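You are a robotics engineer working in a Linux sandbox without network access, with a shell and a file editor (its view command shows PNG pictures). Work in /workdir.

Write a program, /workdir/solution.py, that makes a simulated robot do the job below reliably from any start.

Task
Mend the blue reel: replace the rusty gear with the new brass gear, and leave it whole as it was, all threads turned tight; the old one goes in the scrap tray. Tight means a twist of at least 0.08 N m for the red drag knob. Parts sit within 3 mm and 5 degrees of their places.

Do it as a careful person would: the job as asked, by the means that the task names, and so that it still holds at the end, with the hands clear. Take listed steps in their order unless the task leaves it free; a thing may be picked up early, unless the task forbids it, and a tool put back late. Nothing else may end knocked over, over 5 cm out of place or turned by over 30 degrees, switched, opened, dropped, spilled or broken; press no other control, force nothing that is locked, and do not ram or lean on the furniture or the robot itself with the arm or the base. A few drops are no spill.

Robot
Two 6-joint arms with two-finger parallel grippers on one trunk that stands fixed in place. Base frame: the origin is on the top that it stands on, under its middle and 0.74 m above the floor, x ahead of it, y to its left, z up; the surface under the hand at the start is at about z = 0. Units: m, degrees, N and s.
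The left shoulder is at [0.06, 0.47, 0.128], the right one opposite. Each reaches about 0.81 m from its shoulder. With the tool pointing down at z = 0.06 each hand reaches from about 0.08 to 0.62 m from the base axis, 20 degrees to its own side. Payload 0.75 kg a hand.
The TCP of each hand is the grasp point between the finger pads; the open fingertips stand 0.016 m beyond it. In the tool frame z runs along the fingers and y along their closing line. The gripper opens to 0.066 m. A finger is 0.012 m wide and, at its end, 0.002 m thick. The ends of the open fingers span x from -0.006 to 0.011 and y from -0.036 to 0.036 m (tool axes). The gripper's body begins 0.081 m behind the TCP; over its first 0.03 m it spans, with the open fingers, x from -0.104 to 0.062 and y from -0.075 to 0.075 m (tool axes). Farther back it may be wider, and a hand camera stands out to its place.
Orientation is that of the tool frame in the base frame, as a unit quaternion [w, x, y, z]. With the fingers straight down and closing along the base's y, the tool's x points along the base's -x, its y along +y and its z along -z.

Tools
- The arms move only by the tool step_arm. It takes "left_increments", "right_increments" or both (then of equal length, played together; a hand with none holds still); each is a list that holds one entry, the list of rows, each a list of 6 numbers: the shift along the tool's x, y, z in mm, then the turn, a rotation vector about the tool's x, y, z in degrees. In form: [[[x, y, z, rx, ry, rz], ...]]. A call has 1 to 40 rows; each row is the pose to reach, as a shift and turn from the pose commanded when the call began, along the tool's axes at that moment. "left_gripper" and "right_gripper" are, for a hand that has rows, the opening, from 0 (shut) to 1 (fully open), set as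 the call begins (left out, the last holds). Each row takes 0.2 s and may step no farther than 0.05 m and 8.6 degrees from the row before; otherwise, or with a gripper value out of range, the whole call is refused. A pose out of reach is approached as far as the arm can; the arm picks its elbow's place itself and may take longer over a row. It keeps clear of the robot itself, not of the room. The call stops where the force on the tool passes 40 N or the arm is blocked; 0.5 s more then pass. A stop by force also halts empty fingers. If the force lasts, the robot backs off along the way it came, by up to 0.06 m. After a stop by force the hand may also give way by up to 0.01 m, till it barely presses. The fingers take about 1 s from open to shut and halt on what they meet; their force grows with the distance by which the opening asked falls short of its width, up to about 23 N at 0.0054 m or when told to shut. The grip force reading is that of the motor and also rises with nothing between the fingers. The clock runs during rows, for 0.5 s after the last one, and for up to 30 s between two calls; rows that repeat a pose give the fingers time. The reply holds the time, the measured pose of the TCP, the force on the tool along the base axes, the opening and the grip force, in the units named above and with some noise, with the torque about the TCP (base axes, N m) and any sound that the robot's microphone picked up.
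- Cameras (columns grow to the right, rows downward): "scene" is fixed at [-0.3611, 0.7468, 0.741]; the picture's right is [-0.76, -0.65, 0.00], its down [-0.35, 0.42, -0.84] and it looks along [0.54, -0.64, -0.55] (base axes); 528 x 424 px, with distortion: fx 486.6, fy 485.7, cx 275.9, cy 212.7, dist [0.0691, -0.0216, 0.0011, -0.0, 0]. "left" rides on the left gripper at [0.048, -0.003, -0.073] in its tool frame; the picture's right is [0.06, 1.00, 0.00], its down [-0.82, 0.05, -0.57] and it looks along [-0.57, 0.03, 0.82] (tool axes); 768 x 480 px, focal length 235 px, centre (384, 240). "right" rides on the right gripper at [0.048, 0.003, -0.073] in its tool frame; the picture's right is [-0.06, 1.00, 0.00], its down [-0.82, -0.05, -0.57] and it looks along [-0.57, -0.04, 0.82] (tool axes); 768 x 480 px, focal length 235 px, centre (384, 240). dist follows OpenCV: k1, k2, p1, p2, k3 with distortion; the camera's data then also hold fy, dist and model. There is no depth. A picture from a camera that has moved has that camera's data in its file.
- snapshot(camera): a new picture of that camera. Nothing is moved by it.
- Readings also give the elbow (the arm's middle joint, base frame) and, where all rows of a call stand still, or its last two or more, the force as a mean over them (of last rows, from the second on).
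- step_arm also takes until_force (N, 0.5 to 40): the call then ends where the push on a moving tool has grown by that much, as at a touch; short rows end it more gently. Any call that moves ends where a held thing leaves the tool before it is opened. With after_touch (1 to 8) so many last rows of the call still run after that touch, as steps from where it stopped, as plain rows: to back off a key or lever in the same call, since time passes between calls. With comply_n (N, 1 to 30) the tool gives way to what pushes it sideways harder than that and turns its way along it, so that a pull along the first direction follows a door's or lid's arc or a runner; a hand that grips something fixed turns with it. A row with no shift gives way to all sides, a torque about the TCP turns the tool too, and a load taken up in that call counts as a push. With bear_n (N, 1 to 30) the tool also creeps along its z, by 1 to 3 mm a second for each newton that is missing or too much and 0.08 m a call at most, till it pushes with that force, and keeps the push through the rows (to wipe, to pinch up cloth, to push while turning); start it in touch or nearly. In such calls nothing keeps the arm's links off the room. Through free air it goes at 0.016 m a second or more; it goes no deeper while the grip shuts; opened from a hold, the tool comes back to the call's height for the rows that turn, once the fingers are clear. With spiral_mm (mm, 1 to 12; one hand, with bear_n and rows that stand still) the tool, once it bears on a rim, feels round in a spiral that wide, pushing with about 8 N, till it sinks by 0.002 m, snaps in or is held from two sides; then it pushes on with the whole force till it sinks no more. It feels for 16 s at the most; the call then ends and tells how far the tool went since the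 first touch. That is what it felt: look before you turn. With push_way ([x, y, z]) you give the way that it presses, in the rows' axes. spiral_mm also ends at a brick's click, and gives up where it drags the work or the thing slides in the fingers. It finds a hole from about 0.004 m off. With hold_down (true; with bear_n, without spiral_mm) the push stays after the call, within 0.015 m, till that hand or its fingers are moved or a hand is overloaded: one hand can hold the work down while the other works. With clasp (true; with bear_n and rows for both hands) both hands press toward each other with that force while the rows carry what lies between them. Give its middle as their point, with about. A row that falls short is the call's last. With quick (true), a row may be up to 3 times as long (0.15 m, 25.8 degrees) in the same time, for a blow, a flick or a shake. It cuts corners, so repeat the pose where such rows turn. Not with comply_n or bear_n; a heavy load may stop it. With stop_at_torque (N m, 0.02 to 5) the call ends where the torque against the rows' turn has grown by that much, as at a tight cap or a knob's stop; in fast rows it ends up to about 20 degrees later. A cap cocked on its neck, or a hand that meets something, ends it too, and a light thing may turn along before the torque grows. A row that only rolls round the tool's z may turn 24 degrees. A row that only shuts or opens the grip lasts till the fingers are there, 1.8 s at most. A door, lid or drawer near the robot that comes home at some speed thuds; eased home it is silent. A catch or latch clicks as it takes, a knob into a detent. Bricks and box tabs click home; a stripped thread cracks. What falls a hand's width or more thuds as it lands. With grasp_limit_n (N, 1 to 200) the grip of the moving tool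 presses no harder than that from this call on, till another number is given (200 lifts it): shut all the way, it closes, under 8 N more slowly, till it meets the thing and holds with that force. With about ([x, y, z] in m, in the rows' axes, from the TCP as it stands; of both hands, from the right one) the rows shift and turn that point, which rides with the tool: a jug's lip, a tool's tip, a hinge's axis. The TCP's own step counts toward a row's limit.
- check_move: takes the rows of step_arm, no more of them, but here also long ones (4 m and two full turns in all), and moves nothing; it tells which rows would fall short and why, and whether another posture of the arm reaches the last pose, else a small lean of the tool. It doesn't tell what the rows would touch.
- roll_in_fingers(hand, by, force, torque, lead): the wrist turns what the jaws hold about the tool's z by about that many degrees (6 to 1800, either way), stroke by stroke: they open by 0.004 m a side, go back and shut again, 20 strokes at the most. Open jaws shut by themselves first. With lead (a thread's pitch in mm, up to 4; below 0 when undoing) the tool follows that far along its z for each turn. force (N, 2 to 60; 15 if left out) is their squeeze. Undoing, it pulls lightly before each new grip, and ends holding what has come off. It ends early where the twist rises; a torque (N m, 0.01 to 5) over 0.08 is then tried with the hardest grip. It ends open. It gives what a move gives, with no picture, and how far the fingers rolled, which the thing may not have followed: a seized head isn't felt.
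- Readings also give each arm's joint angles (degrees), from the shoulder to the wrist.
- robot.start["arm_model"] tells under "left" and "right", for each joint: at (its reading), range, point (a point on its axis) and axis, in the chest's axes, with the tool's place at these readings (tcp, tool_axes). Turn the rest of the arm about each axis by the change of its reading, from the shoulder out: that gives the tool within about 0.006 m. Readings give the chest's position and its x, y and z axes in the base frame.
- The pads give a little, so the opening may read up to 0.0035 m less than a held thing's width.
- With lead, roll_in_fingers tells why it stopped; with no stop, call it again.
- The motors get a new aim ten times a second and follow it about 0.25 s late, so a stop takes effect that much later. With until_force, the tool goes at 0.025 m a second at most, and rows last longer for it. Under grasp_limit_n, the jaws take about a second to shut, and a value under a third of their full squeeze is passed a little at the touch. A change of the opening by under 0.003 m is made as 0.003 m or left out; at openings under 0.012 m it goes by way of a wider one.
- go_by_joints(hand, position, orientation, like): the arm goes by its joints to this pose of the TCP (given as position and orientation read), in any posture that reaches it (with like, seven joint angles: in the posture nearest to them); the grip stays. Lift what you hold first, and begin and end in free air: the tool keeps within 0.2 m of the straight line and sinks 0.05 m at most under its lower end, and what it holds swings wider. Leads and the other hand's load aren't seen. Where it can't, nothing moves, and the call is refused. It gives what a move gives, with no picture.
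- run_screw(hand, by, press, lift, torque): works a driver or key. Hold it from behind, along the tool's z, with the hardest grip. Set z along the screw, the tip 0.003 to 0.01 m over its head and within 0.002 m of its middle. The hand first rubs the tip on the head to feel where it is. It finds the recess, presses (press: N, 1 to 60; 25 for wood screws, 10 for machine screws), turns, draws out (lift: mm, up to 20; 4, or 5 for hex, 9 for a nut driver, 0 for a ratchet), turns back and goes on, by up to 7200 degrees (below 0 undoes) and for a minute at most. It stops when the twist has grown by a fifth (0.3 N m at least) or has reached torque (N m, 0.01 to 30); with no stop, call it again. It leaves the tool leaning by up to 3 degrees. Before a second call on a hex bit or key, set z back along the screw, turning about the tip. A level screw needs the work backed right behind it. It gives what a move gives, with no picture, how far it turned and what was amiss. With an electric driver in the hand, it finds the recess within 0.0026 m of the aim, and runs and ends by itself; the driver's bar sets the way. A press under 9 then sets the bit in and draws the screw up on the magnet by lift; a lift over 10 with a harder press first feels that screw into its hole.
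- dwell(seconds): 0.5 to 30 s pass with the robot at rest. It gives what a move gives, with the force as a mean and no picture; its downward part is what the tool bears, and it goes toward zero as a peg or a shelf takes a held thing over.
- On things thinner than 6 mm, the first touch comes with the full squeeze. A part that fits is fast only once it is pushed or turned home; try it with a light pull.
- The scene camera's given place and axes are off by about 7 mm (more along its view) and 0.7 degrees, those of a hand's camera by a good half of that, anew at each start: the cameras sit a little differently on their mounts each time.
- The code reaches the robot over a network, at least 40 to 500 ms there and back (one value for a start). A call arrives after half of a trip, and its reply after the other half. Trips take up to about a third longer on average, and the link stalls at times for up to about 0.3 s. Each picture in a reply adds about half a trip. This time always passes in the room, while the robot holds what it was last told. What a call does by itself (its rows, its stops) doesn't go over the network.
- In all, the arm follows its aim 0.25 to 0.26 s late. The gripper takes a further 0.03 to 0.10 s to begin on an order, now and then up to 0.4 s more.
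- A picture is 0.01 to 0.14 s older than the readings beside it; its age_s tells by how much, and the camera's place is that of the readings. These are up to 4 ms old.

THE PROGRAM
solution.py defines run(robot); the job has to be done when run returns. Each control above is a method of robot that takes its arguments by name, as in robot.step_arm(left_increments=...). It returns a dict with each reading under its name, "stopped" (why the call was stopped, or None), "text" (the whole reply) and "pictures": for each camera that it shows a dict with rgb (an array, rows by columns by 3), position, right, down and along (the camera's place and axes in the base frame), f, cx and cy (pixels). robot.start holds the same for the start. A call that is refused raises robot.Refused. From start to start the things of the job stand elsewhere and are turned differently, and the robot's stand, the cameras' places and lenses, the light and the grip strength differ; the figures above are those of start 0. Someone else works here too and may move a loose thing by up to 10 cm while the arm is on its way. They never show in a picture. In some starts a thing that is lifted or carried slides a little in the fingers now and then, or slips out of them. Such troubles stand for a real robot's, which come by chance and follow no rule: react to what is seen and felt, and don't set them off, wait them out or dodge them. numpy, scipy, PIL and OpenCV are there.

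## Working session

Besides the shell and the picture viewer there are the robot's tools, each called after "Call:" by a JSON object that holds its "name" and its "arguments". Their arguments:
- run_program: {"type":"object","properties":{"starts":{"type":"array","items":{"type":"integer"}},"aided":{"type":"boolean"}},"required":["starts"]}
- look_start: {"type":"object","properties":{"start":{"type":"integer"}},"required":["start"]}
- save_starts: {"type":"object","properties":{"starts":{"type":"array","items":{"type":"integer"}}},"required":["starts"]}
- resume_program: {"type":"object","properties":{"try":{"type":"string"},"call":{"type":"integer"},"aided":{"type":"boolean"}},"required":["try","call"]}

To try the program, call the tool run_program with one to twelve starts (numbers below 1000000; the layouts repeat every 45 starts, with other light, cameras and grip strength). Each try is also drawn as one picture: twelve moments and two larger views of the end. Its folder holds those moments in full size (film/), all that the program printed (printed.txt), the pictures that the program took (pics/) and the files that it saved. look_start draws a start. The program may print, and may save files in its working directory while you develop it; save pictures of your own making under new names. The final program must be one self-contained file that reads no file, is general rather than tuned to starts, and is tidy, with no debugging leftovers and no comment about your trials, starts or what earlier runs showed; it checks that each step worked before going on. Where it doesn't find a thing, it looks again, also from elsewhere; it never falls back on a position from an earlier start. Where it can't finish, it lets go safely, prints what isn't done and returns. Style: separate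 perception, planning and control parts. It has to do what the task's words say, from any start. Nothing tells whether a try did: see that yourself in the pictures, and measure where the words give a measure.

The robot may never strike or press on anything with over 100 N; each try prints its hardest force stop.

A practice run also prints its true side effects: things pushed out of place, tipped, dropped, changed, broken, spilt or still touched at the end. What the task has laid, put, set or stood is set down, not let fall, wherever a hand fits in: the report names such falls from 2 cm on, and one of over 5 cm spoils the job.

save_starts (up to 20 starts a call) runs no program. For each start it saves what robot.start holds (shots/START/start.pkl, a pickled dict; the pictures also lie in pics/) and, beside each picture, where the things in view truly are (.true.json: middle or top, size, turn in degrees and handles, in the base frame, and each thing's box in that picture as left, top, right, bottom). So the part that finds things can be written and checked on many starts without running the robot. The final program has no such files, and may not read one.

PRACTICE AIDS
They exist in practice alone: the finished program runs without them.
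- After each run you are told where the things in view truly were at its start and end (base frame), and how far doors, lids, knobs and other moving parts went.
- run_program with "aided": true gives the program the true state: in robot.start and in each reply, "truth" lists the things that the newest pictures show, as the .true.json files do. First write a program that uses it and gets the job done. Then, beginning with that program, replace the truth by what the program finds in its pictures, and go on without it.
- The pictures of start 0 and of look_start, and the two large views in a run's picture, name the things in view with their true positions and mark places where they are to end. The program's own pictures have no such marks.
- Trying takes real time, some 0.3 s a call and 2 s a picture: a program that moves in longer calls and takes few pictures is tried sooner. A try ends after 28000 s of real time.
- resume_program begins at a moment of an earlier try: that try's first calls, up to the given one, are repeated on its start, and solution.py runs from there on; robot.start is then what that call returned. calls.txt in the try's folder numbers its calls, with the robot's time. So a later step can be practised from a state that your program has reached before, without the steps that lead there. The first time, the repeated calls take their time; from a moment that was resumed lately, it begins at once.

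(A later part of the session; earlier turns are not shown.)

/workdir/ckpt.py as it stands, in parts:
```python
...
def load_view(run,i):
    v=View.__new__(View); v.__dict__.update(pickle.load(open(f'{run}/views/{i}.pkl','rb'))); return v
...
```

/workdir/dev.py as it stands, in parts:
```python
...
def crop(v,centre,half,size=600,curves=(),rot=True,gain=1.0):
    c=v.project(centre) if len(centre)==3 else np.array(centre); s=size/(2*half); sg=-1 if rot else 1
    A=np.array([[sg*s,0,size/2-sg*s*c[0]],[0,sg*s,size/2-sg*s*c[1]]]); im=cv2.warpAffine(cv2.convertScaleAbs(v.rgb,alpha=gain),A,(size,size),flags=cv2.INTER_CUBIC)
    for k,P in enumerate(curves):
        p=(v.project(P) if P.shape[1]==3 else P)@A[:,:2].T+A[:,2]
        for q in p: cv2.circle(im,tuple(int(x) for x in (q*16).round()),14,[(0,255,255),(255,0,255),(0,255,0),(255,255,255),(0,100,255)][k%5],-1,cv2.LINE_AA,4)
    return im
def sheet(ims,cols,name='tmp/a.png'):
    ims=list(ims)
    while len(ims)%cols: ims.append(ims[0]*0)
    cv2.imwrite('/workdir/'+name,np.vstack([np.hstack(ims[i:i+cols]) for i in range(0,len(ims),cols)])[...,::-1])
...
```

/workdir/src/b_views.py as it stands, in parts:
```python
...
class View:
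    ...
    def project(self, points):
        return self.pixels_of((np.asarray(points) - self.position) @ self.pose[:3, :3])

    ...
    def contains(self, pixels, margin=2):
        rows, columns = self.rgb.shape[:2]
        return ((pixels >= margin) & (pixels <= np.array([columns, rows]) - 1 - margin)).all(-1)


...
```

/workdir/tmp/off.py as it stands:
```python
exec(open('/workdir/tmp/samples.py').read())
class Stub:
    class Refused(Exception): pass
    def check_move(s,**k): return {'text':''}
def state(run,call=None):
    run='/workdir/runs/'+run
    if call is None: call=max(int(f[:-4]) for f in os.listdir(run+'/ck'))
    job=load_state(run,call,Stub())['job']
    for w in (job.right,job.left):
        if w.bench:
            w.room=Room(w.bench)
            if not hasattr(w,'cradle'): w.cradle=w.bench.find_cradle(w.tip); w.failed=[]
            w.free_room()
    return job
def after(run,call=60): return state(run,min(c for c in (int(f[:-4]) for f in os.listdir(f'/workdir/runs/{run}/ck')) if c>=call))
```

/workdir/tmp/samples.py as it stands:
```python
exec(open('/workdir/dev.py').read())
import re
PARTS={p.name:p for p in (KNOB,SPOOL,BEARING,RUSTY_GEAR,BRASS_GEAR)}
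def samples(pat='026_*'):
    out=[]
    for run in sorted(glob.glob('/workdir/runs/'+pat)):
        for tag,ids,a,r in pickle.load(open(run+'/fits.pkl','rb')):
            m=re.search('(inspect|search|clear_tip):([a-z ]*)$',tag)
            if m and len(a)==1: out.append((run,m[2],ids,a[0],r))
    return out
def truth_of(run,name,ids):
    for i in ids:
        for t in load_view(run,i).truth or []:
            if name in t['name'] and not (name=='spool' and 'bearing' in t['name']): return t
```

View /workdir/tmp/a.png

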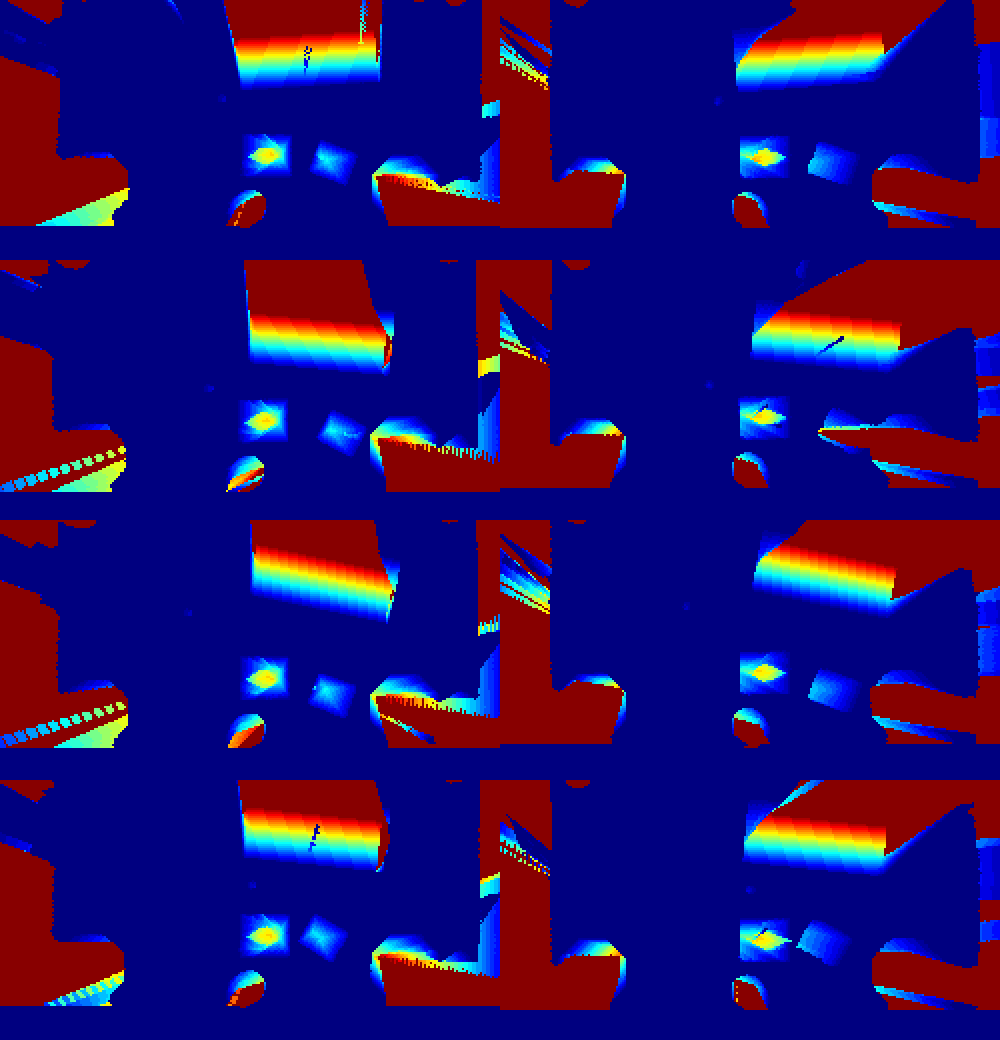

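Call:
{"name": "run_program", "arguments": {"starts": [204,205,206,207,208,209,210,211,212,213], "aided": true}}

```text
start 204: the program ran to its end; ended at 2826 s after 1288 calls; force stops 0; side effects: surf gear on the floor; picture: runs/032_start204/film.png
truly, at the start (base frame, m): brass gear middle [0.072, 0.203, 0.01], turned 121.0 degrees; gold spool middle [0.155, -0.05, 0.133], turned -90.0 degrees; red drag knob middle [0.155, -0.05, 0.169], turned -90.0 degrees; surf scrap top [0.126, -0.266, 0.004], turned -95.0 degrees; leaflet middle [0.417, -0.228, 0.133], turned -83.0 degrees; blue reel middle [0.169, -0.029, 0.091], turned -90.0 degrees; scrap tray middle [0.126, -0.266, 0.011], turned -95.0 degrees; reel cradle middle [0.155, -0.05, 0.02], turned -90.0 degrees; service mat middle [0.119, 0.22, 0.002], turned -93.0 degrees
truly, at the end (base frame, m): spool bearing middle [0.249, -0.518, 0.004], turned -10.0 degrees; gold spool middle [0.239, -0.351, 0.026], turned -137.0 degrees; red drag knob middle [0.155, -0.05, 0.175], turned 147.0 degrees; rusty gear middle [0.156, -0.05, 0.116], turned -90.0 degrees; surf scrap top [0.126, -0.266, 0.004], turned -95.0 degrees; leaflet middle [0.417, -0.228, 0.133], turned -83.0 degrees; scrap tray middle [0.126, -0.266, 0.011], turned -95.0 degrees; service mat middle [0.115, 0.215, 0.002], turned -93.0 degrees; blue reel middle [0.169, -0.03, 0.091], turned -90.0 degrees; reel cradle middle [0.155, -0.05, 0.02], turned -90.0 degrees
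Trouble: the drag knob is not to be seen.
Trouble: the drag knob is not to be seen.
Trouble: the brass gear is not to be seen.
Trouble: the brass gear is not to be seen.
+bearing +drag knob +drag knob -drag knob +brass gear -brass gear

start 205: the program ran to its end; ended at 1427 s after 582 calls; force stops 0; side effects: none; picture: runs/032_start205/film.png
truly, at the start (base frame, m): brass gear middle [0.342, 0.043, 0.006], turned 173.0 degrees; gold spool middle [0.155, -0.05, 0.133], turned -90.0 degrees; red drag knob middle [0.155, -0.05, 0.169], turned -90.0 degrees; surf scrap top [0.095, -0.251, 0.004], turned -52.0 degrees; leaflet middle [0.436, -0.222, 0.133], turned -98.0 degrees; scrap tray middle [0.095, -0.251, 0.011], turned -52.0 degrees; blue reel middle [0.169, -0.029, 0.091], turned -90.0 degrees
truly, at the end (base frame, m): brass gear middle [0.291, 0.097, 0.006], turned 179.0 degrees; spool bearing middle [0.174, -0.067, 0.155], turned -94.0 degrees; gold spool middle [0.155, -0.051, 0.125], turned -106.0 degrees; red drag knob middle [0.225, -0.207, 0.01], turned 135.0 degrees; surf scrap top [0.095, -0.251, 0.004], turned -52.0 degrees; blue reel middle [0.168, -0.03, 0.091], turned -90.0 degrees; reel cradle middle [0.155, -0.05, 0.02], turned -90.0 degrees; scrap tray middle [0.095, -0.251, 0.011], turned -52.0 degrees; leaflet middle [0.436, -0.222, 0.133], turned -98.0 degrees; service mat middle [0.104, 0.214, 0.002], turned -92.0 degrees
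Trouble: the spool is not to be seen.
Trouble: the spool is not to be seen.
FAILED 1425.7 <run_path>.Trouble: the right hand cannot get at the bearing

start 206: the program ran to its end; ended at 2936 s after 1327 calls; force stops 0; side effects: surf gear on the floor; picture: runs/032_start206/film.png
truly, at the start (base frame, m): brass gear middle [0.195, 0.203, 0.01], turned -117.0 degrees; gold spool middle [0.155, -0.05, 0.133], turned -90.0 degrees; red drag knob middle [0.155, -0.05, 0.169], turned -90.0 degrees; surf scrap top [0.111, -0.249, 0.004], turned -73.0 degrees; leaflet middle [0.428, -0.21, 0.133], turned -89.0 degrees; blue reel middle [0.169, -0.029, 0.091], turned -90.0 degrees; reel cradle middle [0.155, -0.05, 0.02], turned -90.0 degrees; service mat middle [0.123, 0.21, 0.002], turned -114.0 degrees; scrap tray middle [0.111, -0.249, 0.011], turned -73.0 degrees
truly, at the end (base frame, m): spool bearing middle [0.277, -0.497, 0.004], turned 147.0 degrees; gold spool middle [0.244, -0.318, 0.026], turned -140.0 degrees; red drag knob middle [0.155, -0.05, 0.175], turned 23.0 degrees; rusty gear middle [0.155, -0.05, 0.116], turned -82.0 degrees; surf scrap top [0.111, -0.249, 0.004], turned -73.0 degrees; leaflet middle [0.428, -0.21, 0.133], turned -89.0 degrees; scrap tray middle [0.111, -0.249, 0.011], turned -73.0 degrees; service mat middle [0.123, 0.21, 0.002], turned -114.0 degrees; blue reel middle [0.169, -0.029, 0.091], turned -90.0 degrees; reel cradle middle [0.155, -0.05, 0.02], turned -90.0 degrees
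Trouble: the fingers do not hold the bearing.
Trouble: the brass gear is not to be seen.
Trouble: the brass gear is not to be seen.
Trouble: the drag knob is not to be seen.
Trouble: the drag knob is not to be seen.
+spool +brass gear +bearing -brass gear -drag knob

start 207: the program ran to its end; ended at 3297 s after 1268 calls; force stops 0; side effects: none; picture: runs/032_start207/film.png
truly, at the start (base frame, m): brass gear middle [0.323, 0.074, 0.006], turned -112.0 degrees; gold spool middle [0.155, -0.05, 0.133], turned -90.0 degrees; red drag knob middle [0.155, -0.05, 0.169], turned -90.0 degrees; surf scrap top [0.134, -0.276, 0.004], turned -63.0 degrees; leaflet middle [0.418, -0.201, 0.133], turned -74.0 degrees; scrap tray middle [0.134, -0.276, 0.011], turned -63.0 degrees; blue reel middle [0.169, -0.029, 0.091], turned -90.0 degrees; reel cradle middle [0.155, -0.05, 0.02], turned -90.0 degrees
truly, at the end (base frame, m): brass gear middle [0.323, 0.074, 0.006], turned -112.0 degrees; spool bearing middle [0.156, -0.05, 0.125], turned -56.0 degrees; gold spool middle [0.27, -0.358, 0.026], turned 14.0 degrees; red drag knob middle [0.155, -0.05, 0.175], turned 112.0 degrees; rusty gear middle [0.156, -0.05, 0.116], turned -89.0 degrees; surf scrap top [0.133, -0.276, 0.004], turned -63.0 degrees; scrap tray middle [0.133, -0.276, 0.011], turned -63.0 degrees; leaflet middle [0.419, -0.201, 0.133], turned -74.0 degrees; service mat middle [0.136, 0.219, 0.002], turned -86.0 degrees; blue reel middle [0.169, -0.029, 0.091], turned -90.0 degrees; reel cradle middle [0.155, -0.05, 0.02], turned -90.0 degrees
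Trouble: the bearing is not to be seen.
Trouble: the bearing is not to be seen.
Trouble: the drag knob is not where it was.
Trouble: the drag knob is not to be seen.
Trouble: the drag knob is not to be seen.
+spool -bearing -drag knob

start 208: the program ran to its end; ended at 2769 s after 1111 calls; force stops 0; side effects: none; picture: runs/032_start208/film.png
truly, at the start (base frame, m): brass gear middle [0.264, 0.264, 0.006], turned 131.0 degrees; gold spool middle [0.155, -0.05, 0.133], turned -90.0 degrees; red drag knob middle [0.155, -0.05, 0.169], turned -90.0 degrees; surf scrap top [0.126, -0.263, 0.004], turned -83.0 degrees; blue reel middle [0.169, -0.029, 0.091], turned -90.0 degrees; leaflet middle [0.468, -0.182, 0.133], turned -74.0 degrees; reel cradle middle [0.155, -0.05, 0.02], turned -90.0 degrees; scrap tray middle [0.126, -0.263, 0.011], turned -83.0 degrees; service mat middle [0.1, 0.215, 0.002], turned -65.0 degrees
truly, at the end (base frame, m): brass gear middle [0.247, 0.206, 0.006], turned 125.0 degrees; gold spool middle [0.155, -0.05, 0.133], turned -90.0 degrees; red drag knob middle [0.251, -0.205, 0.01], turned -7.0 degrees; surf scrap top [0.126, -0.263, 0.004], turned -83.0 degrees; scrap tray middle [0.126, -0.263, 0.011], turned -83.0 degrees; service mat middle [0.1, 0.215, 0.002], turned -65.0 degrees; leaflet middle [0.468, -0.182, 0.133], turned -74.0 degrees; blue reel middle [0.168, -0.029, 0.091], turned -90.0 degrees; reel cradle middle [0.155, -0.05, 0.02], turned -90.0 degrees
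Trouble: the left arm was stopped: stopped in row 4 (left hand): the held thing left the tool; the commanded pose is now the measured one.
Trouble: the bearing is not to be seen.
Trouble: the bearing is not to be seen.
Trouble: the spool is not to be seen.
Trouble: the spool is not to be seen.
+brass gear +bearing +brass gear -bearing -spool

start 209: the program ran to its end; ended at 2949 s after 1280 calls; force stops 0; side effects: surf gear on the floor; surf bearing on the floor; picture: runs/032_start209/film.png
truly, at the start (base frame, m): brass gear middle [0.235, 0.164, 0.006], turned 72.0 degrees; gold spool middle [0.155, -0.05, 0.133], turned -90.0 degrees; red drag knob middle [0.155, -0.05, 0.169], turned -90.0 degrees; surf scrap top [0.139, -0.246, 0.004], turned -90.0 degrees; leaflet middle [0.396, -0.216, 0.133], turned -88.0 degrees; scrap tray middle [0.139, -0.246, 0.011], turned -90.0 degrees; blue reel middle [0.169, -0.029, 0.091], turned -90.0 degrees; reel cradle middle [0.155, -0.05, 0.02], turned -90.0 degrees
truly, at the end (base frame, m): gold spool middle [0.348, -0.519, 0.026], turned -28.0 degrees; red drag knob middle [0.254, -0.507, 0.01], turned -72.0 degrees; rusty gear middle [0.155, -0.05, 0.116], turned -89.0 degrees; surf scrap top [0.139, -0.246, 0.004], turned -90.0 degrees; leaflet middle [0.396, -0.216, 0.133], turned -88.0 degrees; scrap tray middle [0.139, -0.246, 0.011], turned -90.0 degrees; service mat middle [0.09, 0.203, 0.002], turned -96.0 degrees; blue reel middle [0.168, -0.029, 0.091], turned -89.0 degrees; reel cradle middle [0.155, -0.05, 0.02], turned -90.0 degrees
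Trouble: the fingers do not hold the spool.
Trouble: the brass gear is not to be seen.
Trouble: the brass gear is not to be seen.
Trouble: the bearing is not to be seen.
Trouble: the bearing is not to be seen.
+spool +bearing -brass gear -bearing

start 210: the program ran to its end; ended at 1512 s after 660 calls; force stops 0; side effects: none; picture: runs/032_start210/film.png
truly, at the start (base frame, m): brass gear middle [0.175, 0.308, 0.01], turned -103.0 degrees; gold spool middle [0.155, -0.05, 0.133], turned -90.0 degrees; red drag knob middle [0.155, -0.05, 0.169], turned -90.0 degrees; blue reel middle [0.169, -0.029, 0.091], turned -90.0 degrees; leaflet middle [0.408, -0.206, 0.133], turned -88.0 degrees; reel cradle middle [0.155, -0.05, 0.02], turned -90.0 degrees; scrap tray middle [0.128, -0.229, 0.011], turned -101.0 degrees; service mat middle [0.1, 0.223, 0.002], turned -88.0 degrees
truly, at the end (base frame, m): brass gear middle [0.175, 0.308, 0.01], turned -103.0 degrees; spool bearing middle [0.155, -0.05, 0.155], turned 3.0 degrees; gold spool middle [0.154, -0.05, 0.125], turned 163.0 degrees; red drag knob middle [0.25, -0.233, 0.01], turned 37.0 degrees; surf scrap top [0.128, -0.229, 0.004], turned -101.0 degrees; blue reel middle [0.168, -0.03, 0.091], turned -90.0 degrees; reel cradle middle [0.155, -0.05, 0.02], turned -90.0 degrees; scrap tray middle [0.128, -0.229, 0.011], turned -101.0 degrees; leaflet middle [0.409, -0.205, 0.133], turned -88.0 degrees; service mat middle [0.1, 0.223, 0.002], turned -88.0 degrees
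Trouble: the spool is not to be seen.
Trouble: the spool is not to be seen.
FAILED 1511.4 <run_path>.Trouble: the right hand cannot get at the bearing

start 211: the program ran to its end; ended at 2846 s after 1174 calls; force stops 0; side effects: none; picture: runs/032_start211/film.png
truly, at the start (base frame, m): brass gear middle [0.223, 0.228, 0.01], turned 31.0 degrees; gold spool middle [0.155, 0.0, 0.133], turned -90.0 degrees; red drag knob middle [0.155, 0.0, 0.169], turned -90.0 degrees; surf scrap top [0.085, -0.231, 0.004], turned -67.0 degrees; blue reel middle [0.168, 0.021, 0.091], turned -90.0 degrees; leaflet middle [0.469, -0.122, 0.133], turned -84.0 degrees; reel cradle middle [0.155, 0.0, 0.02], turned -90.0 degrees; service mat middle [0.14, 0.261, 0.002], turned -68.0 degrees; scrap tray middle [0.085, -0.231, 0.011], turned -67.0 degrees
truly, at the end (base frame, m): brass gear middle [0.359, -0.014, 0.013], turned 67.0 degrees; spool bearing middle [0.282, -0.351, 0.004], turned -149.0 degrees; gold spool middle [0.278, -0.24, 0.026], turned -124.0 degrees; red drag knob middle [0.231, -0.144, 0.01], turned 39.0 degrees; rusty gear middle [0.155, -0.001, 0.116], turned -90.0 degrees; surf scrap top [0.085, -0.231, 0.004], turned -67.0 degrees; service mat middle [0.14, 0.261, 0.002], turned -68.0 degrees; scrap tray middle [0.085, -0.231, 0.011], turned -67.0 degrees; leaflet middle [0.47, -0.122, 0.133], turned -84.0 degrees; blue reel middle [0.169, 0.02, 0.091], turned -90.0 degrees
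Trouble: the brass gear is not to be seen.
Trouble: the brass gear is not to be seen.
+brass gear +drag knob -brass gear +bearing

start 212: the program ran to its end; ended at 3090 s after 1326 calls; force stops 0; side effects: surf gear on the floor; picture: runs/032_start212/film.png
truly, at the start (base frame, m): brass gear middle [0.256, 0.113, 0.006], turned 46.0 degrees; gold spool middle [0.155, -0.05, 0.133], turned -90.0 degrees; red drag knob middle [0.155, -0.05, 0.169], turned -90.0 degrees; surf scrap top [0.112, -0.284, 0.004], turned -119.0 degrees; leaflet middle [0.403, -0.231, 0.133], turned -96.0 degrees; scrap tray middle [0.112, -0.284, 0.011], turned -119.0 degrees; blue reel middle [0.169, -0.029, 0.091], turned -90.0 degrees
truly, at the end (base frame, m): spool bearing middle [0.057, -0.186, 0.004], turned -42.0 degrees; gold spool middle [0.252, -0.526, 0.026], turned 175.0 degrees; red drag knob middle [0.155, -0.05, 0.175], turned 23.0 degrees; rusty gear middle [0.156, -0.05, 0.116], turned -90.0 degrees; surf scrap top [0.112, -0.284, 0.004], turned -119.0 degrees; leaflet middle [0.403, -0.231, 0.133], turned -96.0 degrees; scrap tray middle [0.112, -0.284, 0.011], turned -119.0 degrees; service mat middle [0.116, 0.201, 0.002], turned -76.0 degrees; blue reel middle [0.169, -0.03, 0.091], turned -90.0 degrees; reel cradle middle [0.155, -0.05, 0.02], turned -90.0 degrees
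Trouble: the fingers do not hold the brass gear.
Trouble: the drag knob is not to be seen.
Trouble: the drag knob is not to be seen.
Trouble: the fingers do not hold the brass gear.
Trouble: the brass gear is not to be seen.
Trouble: the brass gear is not to be seen.
+brass gear +bearing -drag knob -brass gear

start 213: the program ran to its end; ended at 3530 s after 1646 calls; force stops 0; side effects: surf spool was dropped, not set down; picture: runs/032_start213/film.png
truly, at the start (base frame, m): brass gear middle [0.364, 0.056, 0.006], turned 18.0 degrees; gold spool middle [0.155, -0.05, 0.133], turned -90.0 degrees; red drag knob middle [0.155, -0.05, 0.169], turned -90.0 degrees; leaflet middle [0.438, -0.219, 0.133], turned -85.0 degrees; scrap tray middle [0.163, -0.266, 0.011], turned -107.0 degrees; blue reel middle [0.169, -0.029, 0.091], turned -90.0 degrees; reel cradle middle [0.155, -0.05, 0.02], turned -90.0 degrees
truly, at the end (base frame, m): 
Trouble: the drag knob is not to be seen.
Trouble: the drag knob is not to be seen.
+brass gear +spool +bearing +brass gear +bearing +spool +bearing +spool -drag knob
```

```bash
cd /workdir; W=150 tmp/ev 032_start211 1346 2000 | grep -v "> orbit" | head -24; echo; W=150 tmp/ev 032_start213 2610 3100 | grep -v "> orbit" | head -16; cat > tmp/x3.py <<'E'
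exec(open('/workdir/tmp/off.py').read())
ims=[]
for run,t0,t1,p in (('032_start211',1346,2600,[.359,-.014,.013]),('032_start213',2610,3500,[.125,-.06,.116])):
    run='/workdir/runs/'+run; p=np.array(p); c=[]
    for f in os.listdir(run+'/views'):
        v=load_view(run,int(f[:-4]))
        if t0<v.clock<t1 and v.contains(v.project(p),40): c.append((np.linalg.norm(v.position-p),v.id))
    ids=[i for _,i in sorted(c)[:8:2]]; print(ids); ims+=[crop(load_view(run,i),p,80,320) for i in ids]
sheet(ims,4)
E
python3 tmp/x3.py
```

```text
 1346 SABOTAGE brass gear [227.5 -42.1 256.6]
 1347 SOUND ['heard: thud']
 1348 > recover #606
 1354 TRUE brass gear [359. -14. 13. 53.]
 1357 ===== regain
 1357 > search brass gear #613
 1402 < fit_any_pose views [147, 148, 149, 150] from [226.5 -41.6 15.4] -> ([232.8 -18.4 16.8] t146.5, 0.1442) middle [235.8 -18. 12.3]
 1463 < new_things views [151, 152, 153, 154, 155, 156, 157, 158, 159, 160, 161] [358.2 -16.3 16.3] [206.6 -4.1 69.5] [168.6 -36.7 105.2] [203.4 48.8 
 1503 < fit_any_pose views [162, 163, 164, 165] from [358.2 -16.3 15.4] -> ([360.3 -15.4 14.5] t54.8, 0.4713) middle [355.8 -15.7 17.6]
 1503 < choose_grasp none
 1568 < fit_any_pose views [166, 167, 168, 169] from [203.4 48.8 15.4] -> ([185.9 18.6 24.2] t95.8, 0.2862) middle [191.3 18.9 23.7]
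 1617 < fit_any_pose views [170, 171, 172, 173] from [152.6 -1.6 120.1] -> ([153.5 -2.1 113.5] t2.4, 0.264) middle [153.4 -1.9 119.]
 1672 < fit_any_pose views [174, 175, 176, 177] from [356. -16. 15.4] -> ([360.6 -15.4 14.] t56.4, 0.4629) middle [356. -15.7 17.]
 1672 < choose_grasp none
 1694 > search brass gear #719
 1736 < new_things views [178, 179, 180, 181, 182, 183, 184, 185, 186, 187, 188] [357.6 -6.3 22.7] [210.9 32.5 15.5] [205.6 8. 74.] [147.8 16. 79.7] [
 1779 < fit_any_pose views [189, 190, 191, 192] from [357.6 -6.3 16.2] -> ([364. -9.2 16.3] t55.9, 0.4995) middle [359.5 -10. 19.4]
 1779 < choose_grasp none
 1831 < fit_any_pose views [193, 194, 195, 196] from [210.9 32.5 25.6] -> ([185.9 33.3 38.] t98.4, 0.2446) middle [186.2 27.8 37.2]
 1889 < fit_any_pose views [197, 198, 199, 200] from [211.9 2.3 25.6] -> ([217.4 -7.7 15.2] t69.1, 0.2384) middle [212.2 -7.7 17.2]
 1949 < fit_any_pose views [201, 202, 203, 204] from [156.7 3.1 121.6] -> ([155.6 6.3 114.8] t57.2, 0.2462) middle [157. 1.9 117.8]

 2610 SABOTAGE drag knob [158.2 -54. 244.6]
 2613 > recover #1262
 2643 < fit_any_pose views [301, 302, 303, 304] from [160. -54.3 183.] -> ([150.6 -56.6 171.8] t59.8, 0.1073) middle [147.3 -64.1 176.6]
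 2661 ===== regain
 2661 > search drag knob #1284
 2706 < fit_any_pose views [308, 309, 310, 311] from [47.7 -229.6 15.9] -> ([83.4 -230.1 33.5] t145.4, 0.02121) middle [78.3 -231.9 25.7]
 2764 < new_things views [312, 313, 314, 315, 316, 317, 318, 319, 320, 321, 322] [121.4 -64.8 118.2] [203.9 -20.4 25.8] [214.9 -60.4 84.3] [141. -46.4
 2802 < fit_any_pose views [323, 324, 325, 326] from [203.9 -20.4 27.8] -> ([196.6 -20.3 19.7] t130.4, 0.06284) middle [195.3 -27.4 13.6]
 2844 < fit_any_pose views [327, 328, 329, 330] from [141. -46.4 57.8] -> ([158.2 -51.7 61.1] t81.3, 0.1295) middle [166. -57. 62.5]
 2891 < fit_any_pose views [331, 332, 333, 334] from [160.3 -54. 123.8] -> ([139.9 -62.9 121.] t98.6, 0.4033) middle [130.5 -62.7 119.6]
 2891 < choose_grasp none
 2904 > search drag knob #1373
 2905 TRUE gold spool [299. -501. 26. 0.]
 2905 TRUE red drag knob [125. -60. 116. 101.]
 2948 < new_things views [335, 336, 337, 338, 339, 340, 341, 342, 343, 344, 345] [209.5 -18.2 5.2] [202.5 -45. 66.9] [115.9 -54.8 126.3] [211.5 -51.3 
 2987 < fit_any_pose views [346, 347, 348, 349] from [209.5 -18.2 13.2] -> ([225.2 -14.8 17.8] t98.8, 0.06632) middle [215.8 -15.4 16.4]
[263, 162, 254, 252]
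[404, 329, 405, 328]
```

View /workdir/tmp/a.png

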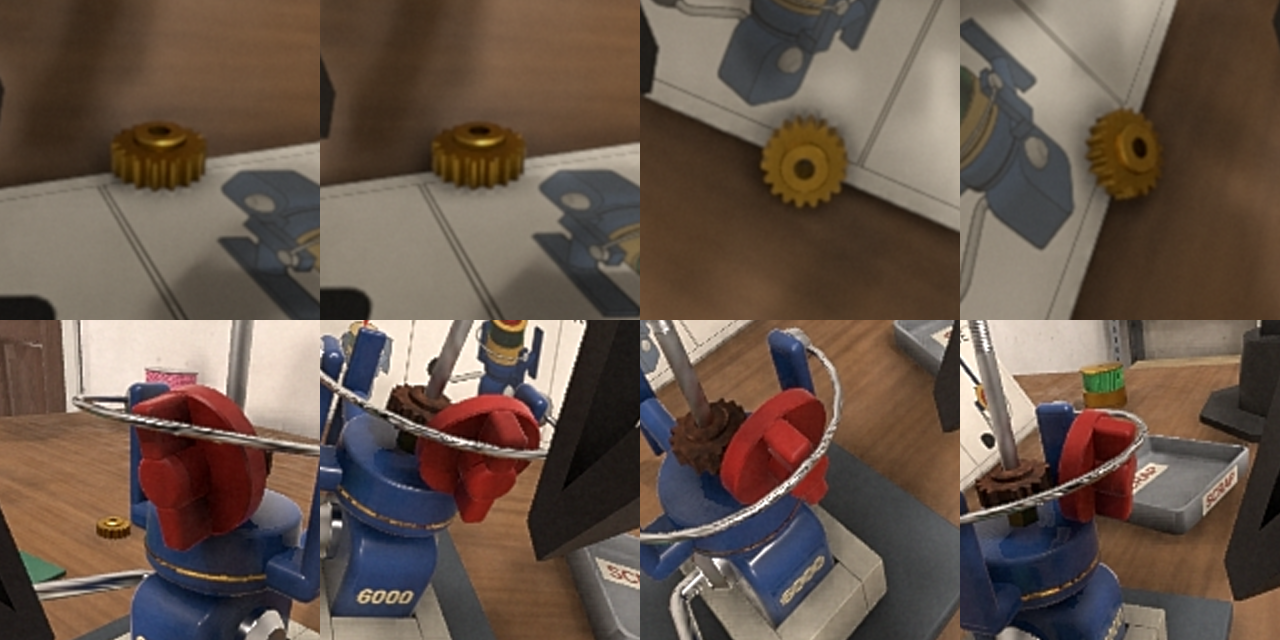

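```bash
cd /workdir; cat src/a_geometry.py src/b_views.py
```

```text
"""Replace the rusty gear of the fishing reel with the brass one.

Lengths are in metres and angles in degrees unless a name says otherwise.
Poses are 4 x 4 matrices in the base frame.
"""
from dataclasses import dataclass
from functools import lru_cache
from itertools import product

import cv2
import numpy as np
import scipy.sparse as sparse
from scipy.ndimage import distance_transform_edt, map_coordinates
from scipy.spatial.transform import Rotation

# =============================================================================
# Geometry
# =============================================================================

MM = 0.001
UP = np.array([0.0, 0.0, 1.0])
inv = np.linalg.inv


class Trouble(Exception):
    """A step could not be done."""


def unit(v):
    return v / np.linalg.norm(v, axis=-1, keepdims=True)


def turn(axis, angle):
    return Rotation.from_euler(axis, angle, degrees=True).as_matrix()


def nearest_rotation(matrix):
    u, _, v = np.linalg.svd(matrix)
    return u @ v


def make_pose(rotation, position):
    pose = np.eye(4)
    pose[:3, :3], pose[:3, 3] = rotation, position
    return pose


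def pose_of(step):
    """The pose for a shift in mm and a rotation vector in degrees."""
    return make_pose(Rotation.from_rotvec(step[3:], degrees=True).as_matrix(), np.asarray(step[:3]) * MM)


def step_of(pose):
    """The shift in mm and the rotation vector in degrees of a pose."""
    return np.r_[pose[:3, 3] / MM, Rotation.from_matrix(pose[:3, :3]).as_rotvec(degrees=True)]


def difference(to, start):
    """Shift (mm) and turn (degrees) from one pose to another, along the base axes."""
    return step_of(make_pose(to[:3, :3] @ start[:3, :3].T, to[:3, 3] - start[:3, 3]))


def displaced(pose, step):
    """The pose moved by a shift (mm) and a turn (degrees) along the base axes."""
    change = pose_of(step)
    return make_pose(change[:3, :3] @ pose[:3, :3], pose[:3, 3] + change[:3, 3])


def raised(pose, height):
    return make_pose(pose[:3, :3], pose[:3, 3] + height * UP)


def drawn_back(pose, way):
    """A tool pose drawn back along the fingers."""
    return make_pose(pose[:3, :3], pose[:3, 3] - way * pose[:3, 2])


def upright(position):
    return make_pose(np.eye(3), position)


def tilt_of(pose):
    return np.degrees(np.arccos(np.clip(pose[2, 2], -1, 1)))


def apply(pose, points):
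    return np.asarray(points) @ pose[:3, :3].T + pose[:3, 3]


def pointing_down(position, heading, pitch=0.0, roll=0.0):
    """A tool pose with the fingers down and the hand's camera facing the heading."""
    rotation = turn('z', heading) @ turn('y', pitch) @ turn('x', roll) @ np.diag([-1.0, 1.0, -1.0])
    return make_pose(rotation, position)


def heading_of(pose):
    return np.degrees(np.arctan2(-pose[1, 0], -pose[0, 0]))


def pitch_of(pose, heading):
    """How far the top of a thing is tipped toward a heading."""
    ahead, _, up = pose[:3, 2] @ turn('z', heading)
    return np.degrees(np.arctan2(ahead, up))


def circle(radius, count=12):
    angles = np.linspace(0, 2 * np.pi, count, endpoint=False)
    return radius * np.c_[np.cos(angles), np.sin(angles), 0 * angles]


def span(a, b):
    """The distance between points, seen from above."""
    return np.linalg.norm(a[..., :2] - b[..., :2], axis=-1)


def cross_matrices(v):
    zero = np.zeros(len(v))
    return np.stack([zero, -v[:, 2], v[:, 1], v[:, 2], zero, -v[:, 0], -v[:, 1], v[:, 0], zero], 1).reshape(-1, 3, 3)


class Chain:
    """The kinematics of one arm's six moving joints."""

    def __init__(self, start, side):
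        model = start['arm_model'][side]
        chest = make_pose(nearest_rotation(np.array(start['chest axes']).T), start['chest position'])
        self.moving = [j for j, (low, high) in enumerate(model['range']) if high > low]
        self.home = np.array(model['at'])[self.moving]
        self.limits = np.array(model['range'])[self.moving]
        self.points = apply(chest, np.array(model['point'])[self.moving])
        self.axes = unit(np.array(model['axis'])[self.moving]) @ chest[:3, :3].T
        self.tool = chest @ make_pose(nearest_rotation(np.array(model['tool_axes']).T), model['tcp'])
        self.shoulder = self.points[1]

    def pose_and_jacobian(self, joints):
        """The tool's pose, and its shift (mm) and turn (degrees) per degree of each joint."""
        frame, points, axes = np.eye(4), [], []
        for point, axis, angle in zip(self.points, self.axes, np.radians(joints - self.home)):
            points.append(apply(frame, point))
            axes.append(frame[:3, :3] @ axis)
            rotation = cv2.Rodrigues(axis * angle)[0]
            frame = frame @ make_pose(rotation, point - rotation @ point)
        pose = frame @ self.tool
        shifts = np.radians(np.cross(axes, pose[:3, 3] - np.array(points))) / MM
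        return pose, np.r_[shifts.T, np.array(axes).T]

    def pose(self, joints):
        return self.pose_and_jacobian(joints)[0]

    def solve(self, pose, guess):
        """The joint angles near the guess that reach the pose, or None."""
        joints = np.array(guess, float)
        for _ in range(40):
            now, jacobian = self.pose_and_jacobian(joints)
            miss = difference(pose, now)
            if np.abs(miss).max() < 0.002:
                inside = (joints > self.limits[:, 0]) & (joints < self.limits[:, 1])
                return joints if inside.all() else None
            change = np.linalg.lstsq(jacobian, miss, rcond=1e-6)[0]
            joints += change * min(1.0, 15 / np.abs(change).max())
        return None

    def refine(self, joints, pose):
        """Joint angles that agree best with the rounded angles and the pose of one reading."""
        now, jacobian = self.pose_and_jacobian(joints)
        weights = 1 / np.array([0.12] * 3 + [0.06] * 3)
        matrix = np.r_[jacobian * weights[:, None], np.eye(6) / 0.04]
        return joints + np.linalg.lstsq(matrix, np.r_[difference(pose, now) * weights, np.zeros(6)], rcond=None)[0]


# =============================================================================
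# Perception: cameras and the calibration of an arm from its own pictures
# =============================================================================

class ArmModel:
    """How an arm and its camera truly stand, given what the motors read."""

    # How large the errors usually are: the camera's slip on its mount (mm, degrees), the joints' offsets.
    USUAL_ERRORS = np.array([2.5, 2.5, 3.5, 0.35, 0.35, 0.35, 0.01, 2.0, 2.0, 2.5, 2.5, 2.5])

    def __init__(self, chain):
        self.chain = chain
        self.errors = np.zeros(len(self.USUAL_ERRORS))

    @property
    def offsets(self):
        return self.errors[6:12]

    def tool(self, joints):
        return self.chain.pose(joints + self.offsets)

    def joints_for(self, pose, guess):
        joints = self.chain.solve(pose, guess + self.offsets)
        return None if joints is None else joints - self.offsets

    def mount(self, view, errors):
        """The camera's pose in the tool frame."""
        return inv(self.chain.pose(view.joints)) @ view.read_pose @ pose_of(errors[:6])

    def camera(self, view, errors):
        return self.chain.pose(view.joints + errors[6:12]) @ self.mount(view, errors)


class View:
    """One picture with the pose of its camera."""

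    def __init__(self, picture, joints):
        self.rgb = picture['rgb']
        axes = np.stack([picture['right'], picture['down'], picture['along']], 1)
        self.read_pose = make_pose(nearest_rotation(axes), picture['position'])
        self.pose = self.read_pose
        self.joints = joints
        self.tool = None
        self.focal = np.array([picture['f'], picture.get('fy', picture['f'])])
        self.centre = np.array([picture['cx'], picture['cy']]) - 0.5
        self.distortion = np.array(picture.get('dist', np.zeros(5)), float)

    def correct(self, model):
        self.pose = model.camera(self, model.errors)
        self.tool = model.tool(self.joints)
        return self

    @property
    def position(self):
        return self.pose[:3, 3]

    @lru_cache(maxsize=4)
    def log_colours(self, blur):
        """The logarithms of the colours, whose differences don't depend on the light, and their spread."""
        logs = np.log(cv2.GaussianBlur(self.rgb.astype(np.float32), (0, 0), blur) + 12)
        return np.dstack([logs, logs.std(-1) * np.float32(1.7)])

    def project(self, points):
        return self.pixels_of((np.asarray(points) - self.position) @ self.pose[:3, :3])

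    def pixels_of(self, local):
        """The pixels of points given in the camera's own axes."""
        flat = local[..., :2] / np.maximum(local[..., 2:], 1e-4)
        if self.distortion.any():
            square = np.minimum((flat ** 2).sum(-1, keepdims=True), 1.5)
            flat = flat * (1 + self.distortion[0] * square + self.distortion[1] * square ** 2)
        return flat * self.focal + self.centre

    def rays(self, pixels):
        bent = (np.asarray(pixels, float) - self.centre) / self.focal
        flat = bent
        for _ in range(4 if self.distortion.any() else 0):
            square = (flat ** 2).sum(-1, keepdims=True)
            flat = bent / (1 + self.distortion[0] * square + self.distortion[1] * square ** 2)
        return unit(np.concatenate([flat, np.ones(flat.shape[:-1] + (1,))], -1) @ self.pose[:3, :3].T)

    def on_level(self, pixels, height):
        """Where the rays through the pixels meet the level plane at this height."""
        rays = self.rays(pixels)
        return self.position + rays * (height - self.position[2]) / np.minimum(rays[..., 2:], -1e-3)

    def sample(self, image, points):
        """The values of an image of this view at the points; zero for those out of sight."""
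        pixels = self.project(points)
        inside = self.contains(pixels)
        columns, rows = np.moveaxis(np.where(inside[..., None], pixels, 0).round().astype(int), -1, 0)
        return image[rows, columns] * inside

    def contains(self, pixels, margin=2):
        rows, columns = self.rgb.shape[:2]
        return ((pixels >= margin) & (pixels <= np.array([columns, rows]) - 1 - margin)).all(-1)


def meeting_point(origins, rays):
    """The point nearest to all rays, and the angle in degrees by which the rays spread."""
    across = np.eye(3) - rays[:, :, None] * rays[:, None, :]
    spread = np.degrees(np.sqrt(max(np.linalg.eigvalsh(across.mean(0))[0], 0)))
    return np.linalg.solve(across.sum(0) + 1e-9 * np.eye(3), np.einsum('nij,nj->i', across, origins)), spread


def finger_shadow(views):
    """The pixels that stay dark in all views: the hand's own open fingers."""
    greys = np.stack([cv2.GaussianBlur(cv2.cvtColor(v.rgb, cv2.COLOR_RGB2GRAY), (0, 0), 1) for v in views])
    brightest = np.percentile(greys, 90, axis=0)
    return brightest < 0.45 * np.median(brightest[:len(brightest) // 3])


FINGERTIPS = np.array([[3, -33, 16], [3, 33, 16]]) * MM     # the middle of each open finger's end


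def find_fingertips(views, mount):
    """The pixels at which the ends of the open fingers show."""
    greys = np.stack([cv2.cvtColor(v.rgb, cv2.COLOR_RGB2GRAY) for v in views]).astype(np.float32)
    brightness = cv2.GaussianBlur(np.percentile(greys, 80, axis=0).astype(np.float32), (0, 0), 0.7)
    found = []
    for tip, side in zip(FINGERTIPS, (-1, 1)):
        corners = tip + np.array([[5, 8.9 * side, -7.3], [5, 0, 0], [-5, 0, 0], [-7.7, 0, -17]]) * MM
        outline = views[0].pixels_of(apply(inv(mount), corners))
        along = np.diff(outline, axis=0)
        probes = (outline[:-1, None] + along[:, None] * np.linspace(0.1, 0.9, 12)[:, None]).reshape(-1, 2)
        outward = np.repeat(side * unit(along[:, ::-1] * [-1, 1]), 12, axis=0)
        shift = np.zeros(2)
        for reach, step in ((36, 1.0), (1.5, 0.1)):
            steps = np.arange(-reach, reach + step, step)
            shifts = shift + np.stack(np.meshgrid(steps, steps), -1).reshape(-1, 2)
            outside, inside = (map_coordinates(brightness, (shifts[:, None] + probes + way * outward).T[::-1], order=1)
                               for way in (1, -1))
            shift = shifts[np.sqrt(np.maximum(outside - inside, 0)).sum(0).argmax()]
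        found.append(views[0].pixels_of(apply(inv(mount), tip)) + shift)
    return np.array(found)


def find_features(view, hidden):
    grey = cv2.cvtColor(view.rgb, cv2.COLOR_RGB2GRAY)
    grey = cv2.convertScaleAbs(grey, alpha=float(np.clip(235 / np.percentile(grey, 98), 1, 3)))
    sift = cv2.SIFT_create(nfeatures=1500, contrastThreshold=0.012, enable_precise_upscale=True)
    keys, marks = sift.detectAndCompute(grey, (~hidden).astype(np.uint8))
    if marks is None:
        return np.zeros((0, 2)), np.zeros(0), np.zeros((0, 128), np.float32)
    marks = np.sqrt(marks / (marks.sum(1, keepdims=True) + 1e-9))
    return np.array([k.pt for k in keys]), np.array([k.size for k in keys]), marks


def match_features(first, second, features_1, features_2, slack):
    """Pairs of like features whose rays meet within the slack (pixels)."""
    if min(len(features_1[0]), len(features_2[0])) < 2:
        return []
    rays_1, rays_2 = first.rays(features_1[0]), second.rays(features_2[0])
    baseline = unit(second.position - first.position + 1e-9)
    off_plane = np.abs(unit(np.cross(baseline, rays_1)) @ rays_2.T) * first.focal[0]
    diverging = (rays_2 @ baseline)[None] > (rays_1 @ baseline)[:, None] + slack / first.focal[0]
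    likeness = np.where((off_plane < slack) & ~diverging, features_1[2] @ features_2[2].T, 0)
    best = likeness.argmax(1)
    runner_up, winner = np.sqrt(np.maximum(2 - 2 * np.partition(likeness, -2, axis=1)[:, -2:], 0)).T
    good = (winner < 0.75 * runner_up) & (winner < 0.45) & (likeness.argmax(0)[best] == np.arange(len(best)))
    return list(zip(np.nonzero(good)[0], best[good]))


def link_features(views, features, slack):
    """Points seen in three or more views, and the sightings (view, point, column, row, size)."""
    first = np.cumsum([0] + [len(f[0]) for f in features])
    links = [(first[i] + a, first[j] + b) for i in range(len(views)) for j in range(i)
             for a, b in match_features(views[i], views[j], features[i], features[j], slack)]
    links = np.array(links, int).reshape(-1, 2)
    graph = sparse.coo_matrix((np.ones(len(links)), links.T), shape=(first[-1], first[-1]))
    labels = sparse.csgraph.connected_components(graph, directed=False)[1]
    seen_in = np.repeat(np.arange(len(views)), np.diff(first))
    pixels, sizes = (np.concatenate([f[k] for f in features]) for k in (0, 1))
    rays = np.concatenate([v.rays(f[0]) for v, f in zip(views, features)])
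    origins = np.array([v.position for v in views])[seen_in]
    points, sightings = [], []
    for label in np.nonzero(np.bincount(labels) >= 3)[0]:
        track = np.nonzero(labels == label)[0]
        track = track[np.bincount(seen_in[track])[seen_in[track]] == 1]
        if len(track) < 3:
            continue
        point, spread = meeting_point(origins[track], rays[track])
        if spread > 1.5 and (((point - origins[track]) * rays[track]).sum(1) > 0.04).all():
            sightings += [(seen_in[k], len(points), *pixels[k], sizes[k]) for k in track]
            points.append(point)
    return np.array(points).reshape(-1, 3), np.array(sightings).reshape(-1, 5)


def block_matrix(blocks, columns, count):
    """A sparse matrix with one block in each block row."""
    return sparse.bsr_matrix((blocks, columns, np.arange(len(blocks) + 1)),
                             shape=(len(blocks) * blocks.shape[1], count * blocks.shape[2])).tocsr()


def adjust_bundle(model, views, points, sightings, fingertips, tolerance):
    """Fit the arm's errors and the points to the sightings; returns the points that fit."""
    view_of, point_of = sightings[:, 0].astype(int), sightings[:, 1].astype(int)
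    sharpness = 1 / (0.3 * np.maximum(sightings[:, 4] / 3, 1))
    focal, centre = views[0].focal, views[0].centre
    count = len(model.errors)
    spread = np.r_[model.USUAL_ERRORS, np.tile([0.15] * 3 + [0.02] * 3, len(views))]
    unknowns = np.r_[model.errors, np.zeros(6 * len(views))]

    def fingertip_miss(errors):
        return (views[0].pixels_of(apply(inv(model.mount(views[0], errors)), FINGERTIPS)) - fingertips).ravel() / 0.4

    nudged = model.errors + np.eye(count) / 100
    slopes = [[difference(model.camera(v, errors), model.camera(v, model.errors)) * 100 for errors in nudged]
              for v in views]
    to_poses = sparse.hstack([sparse.csr_matrix(np.transpose(slopes, (0, 2, 1)).reshape(-1, count)),
                              sparse.identity(6 * len(views))]).tocsr()
    to_tips = np.zeros((4, len(unknowns)))
    to_tips[:, :count] = np.transpose([(fingertip_miss(errors) - fingertip_miss(model.errors)) * 100 for errors in nudged])
    for round_ in range(16):
        poses = np.array([displaced(model.camera(v, unknowns[:count]), jitter)
                          for v, jitter in zip(views, unknowns[count:].reshape(-1, 6))])[view_of]
        arm = points[point_of] - poses[:, :3, 3]
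        local = np.einsum('nji,nj->ni', poses[:, :3, :3], arm)
        depth = np.maximum(local[:, 2:], 0.01)
        miss = local[:, :2] / depth * focal + centre - sightings[:, 2:4]
        scale = max(0.5, tolerance * 0.65 ** round_)
        weight = sharpness / np.sqrt(1 + (miss ** 2).sum(1) / scale ** 2)
        slope = np.concatenate([np.broadcast_to(np.eye(2), (len(arm), 2, 2)), (-local[:, :2] / depth)[..., None]], 2)
        by_point = (slope * (focal * weight[:, None] / depth)[..., None]) @ poses[:, :3, :3].transpose(0, 2, 1)
        by_pose = np.concatenate([-by_point * MM, np.radians(by_point @ cross_matrices(arm))], 2)
        a = block_matrix(by_pose, view_of, len(views)) @ to_poses
        b = block_matrix(by_point, point_of, len(points))
        residual = (miss * weight[:, None]).ravel()
        firmness = np.zeros((len(points), 3, 3))
        np.add.at(firmness, point_of, by_point.transpose(0, 2, 1) @ by_point)
        firmness += np.eye(3) * (100 + 1e-6 * np.trace(firmness, axis1=1, axis2=2))[:, None, None]
        looseness = block_matrix(inv(firmness), np.arange(len(points)), len(points))
        coupling, pull = a.T @ b, b.T @ residual
        normal = (a.T @ a - coupling @ looseness @ coupling.T).toarray() + to_tips.T @ to_tips + np.diag(spread ** -2)
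        gradient = (a.T @ residual - coupling @ (looseness @ pull) + to_tips.T @ fingertip_miss(unknowns[:count])
                    + unknowns / spread ** 2)
        change = -np.linalg.solve(normal, gradient)
        unknowns += change
        points = points - (looseness @ (pull + coupling.T @ change)).reshape(-1, 3)
    model.errors = unknowns[:count]
    return points[np.bincount(point_of, np.linalg.norm(miss, axis=1) < 0.8, len(points)) >= 3]


def calibrate(model, views):
    """Learn the arm's errors from overlapping views with open fingers; returns the points seen."""
    hidden = cv2.dilate(finger_shadow(views).astype(np.uint8), np.ones((9, 9), np.uint8)) > 0
    features = [find_features(view, hidden) for view in views]
    fingertips = find_fingertips(views, model.mount(views[0], np.zeros(6)))
    for slack in (20, 2):
        points, sightings = link_features([v.correct(model) for v in views], features, slack)
        if len(points) < 20:
            return points
        points = adjust_bundle(model, views, points, sightings, fingertips, slack)
    for view in views:
        view.correct(model)
    return points
```

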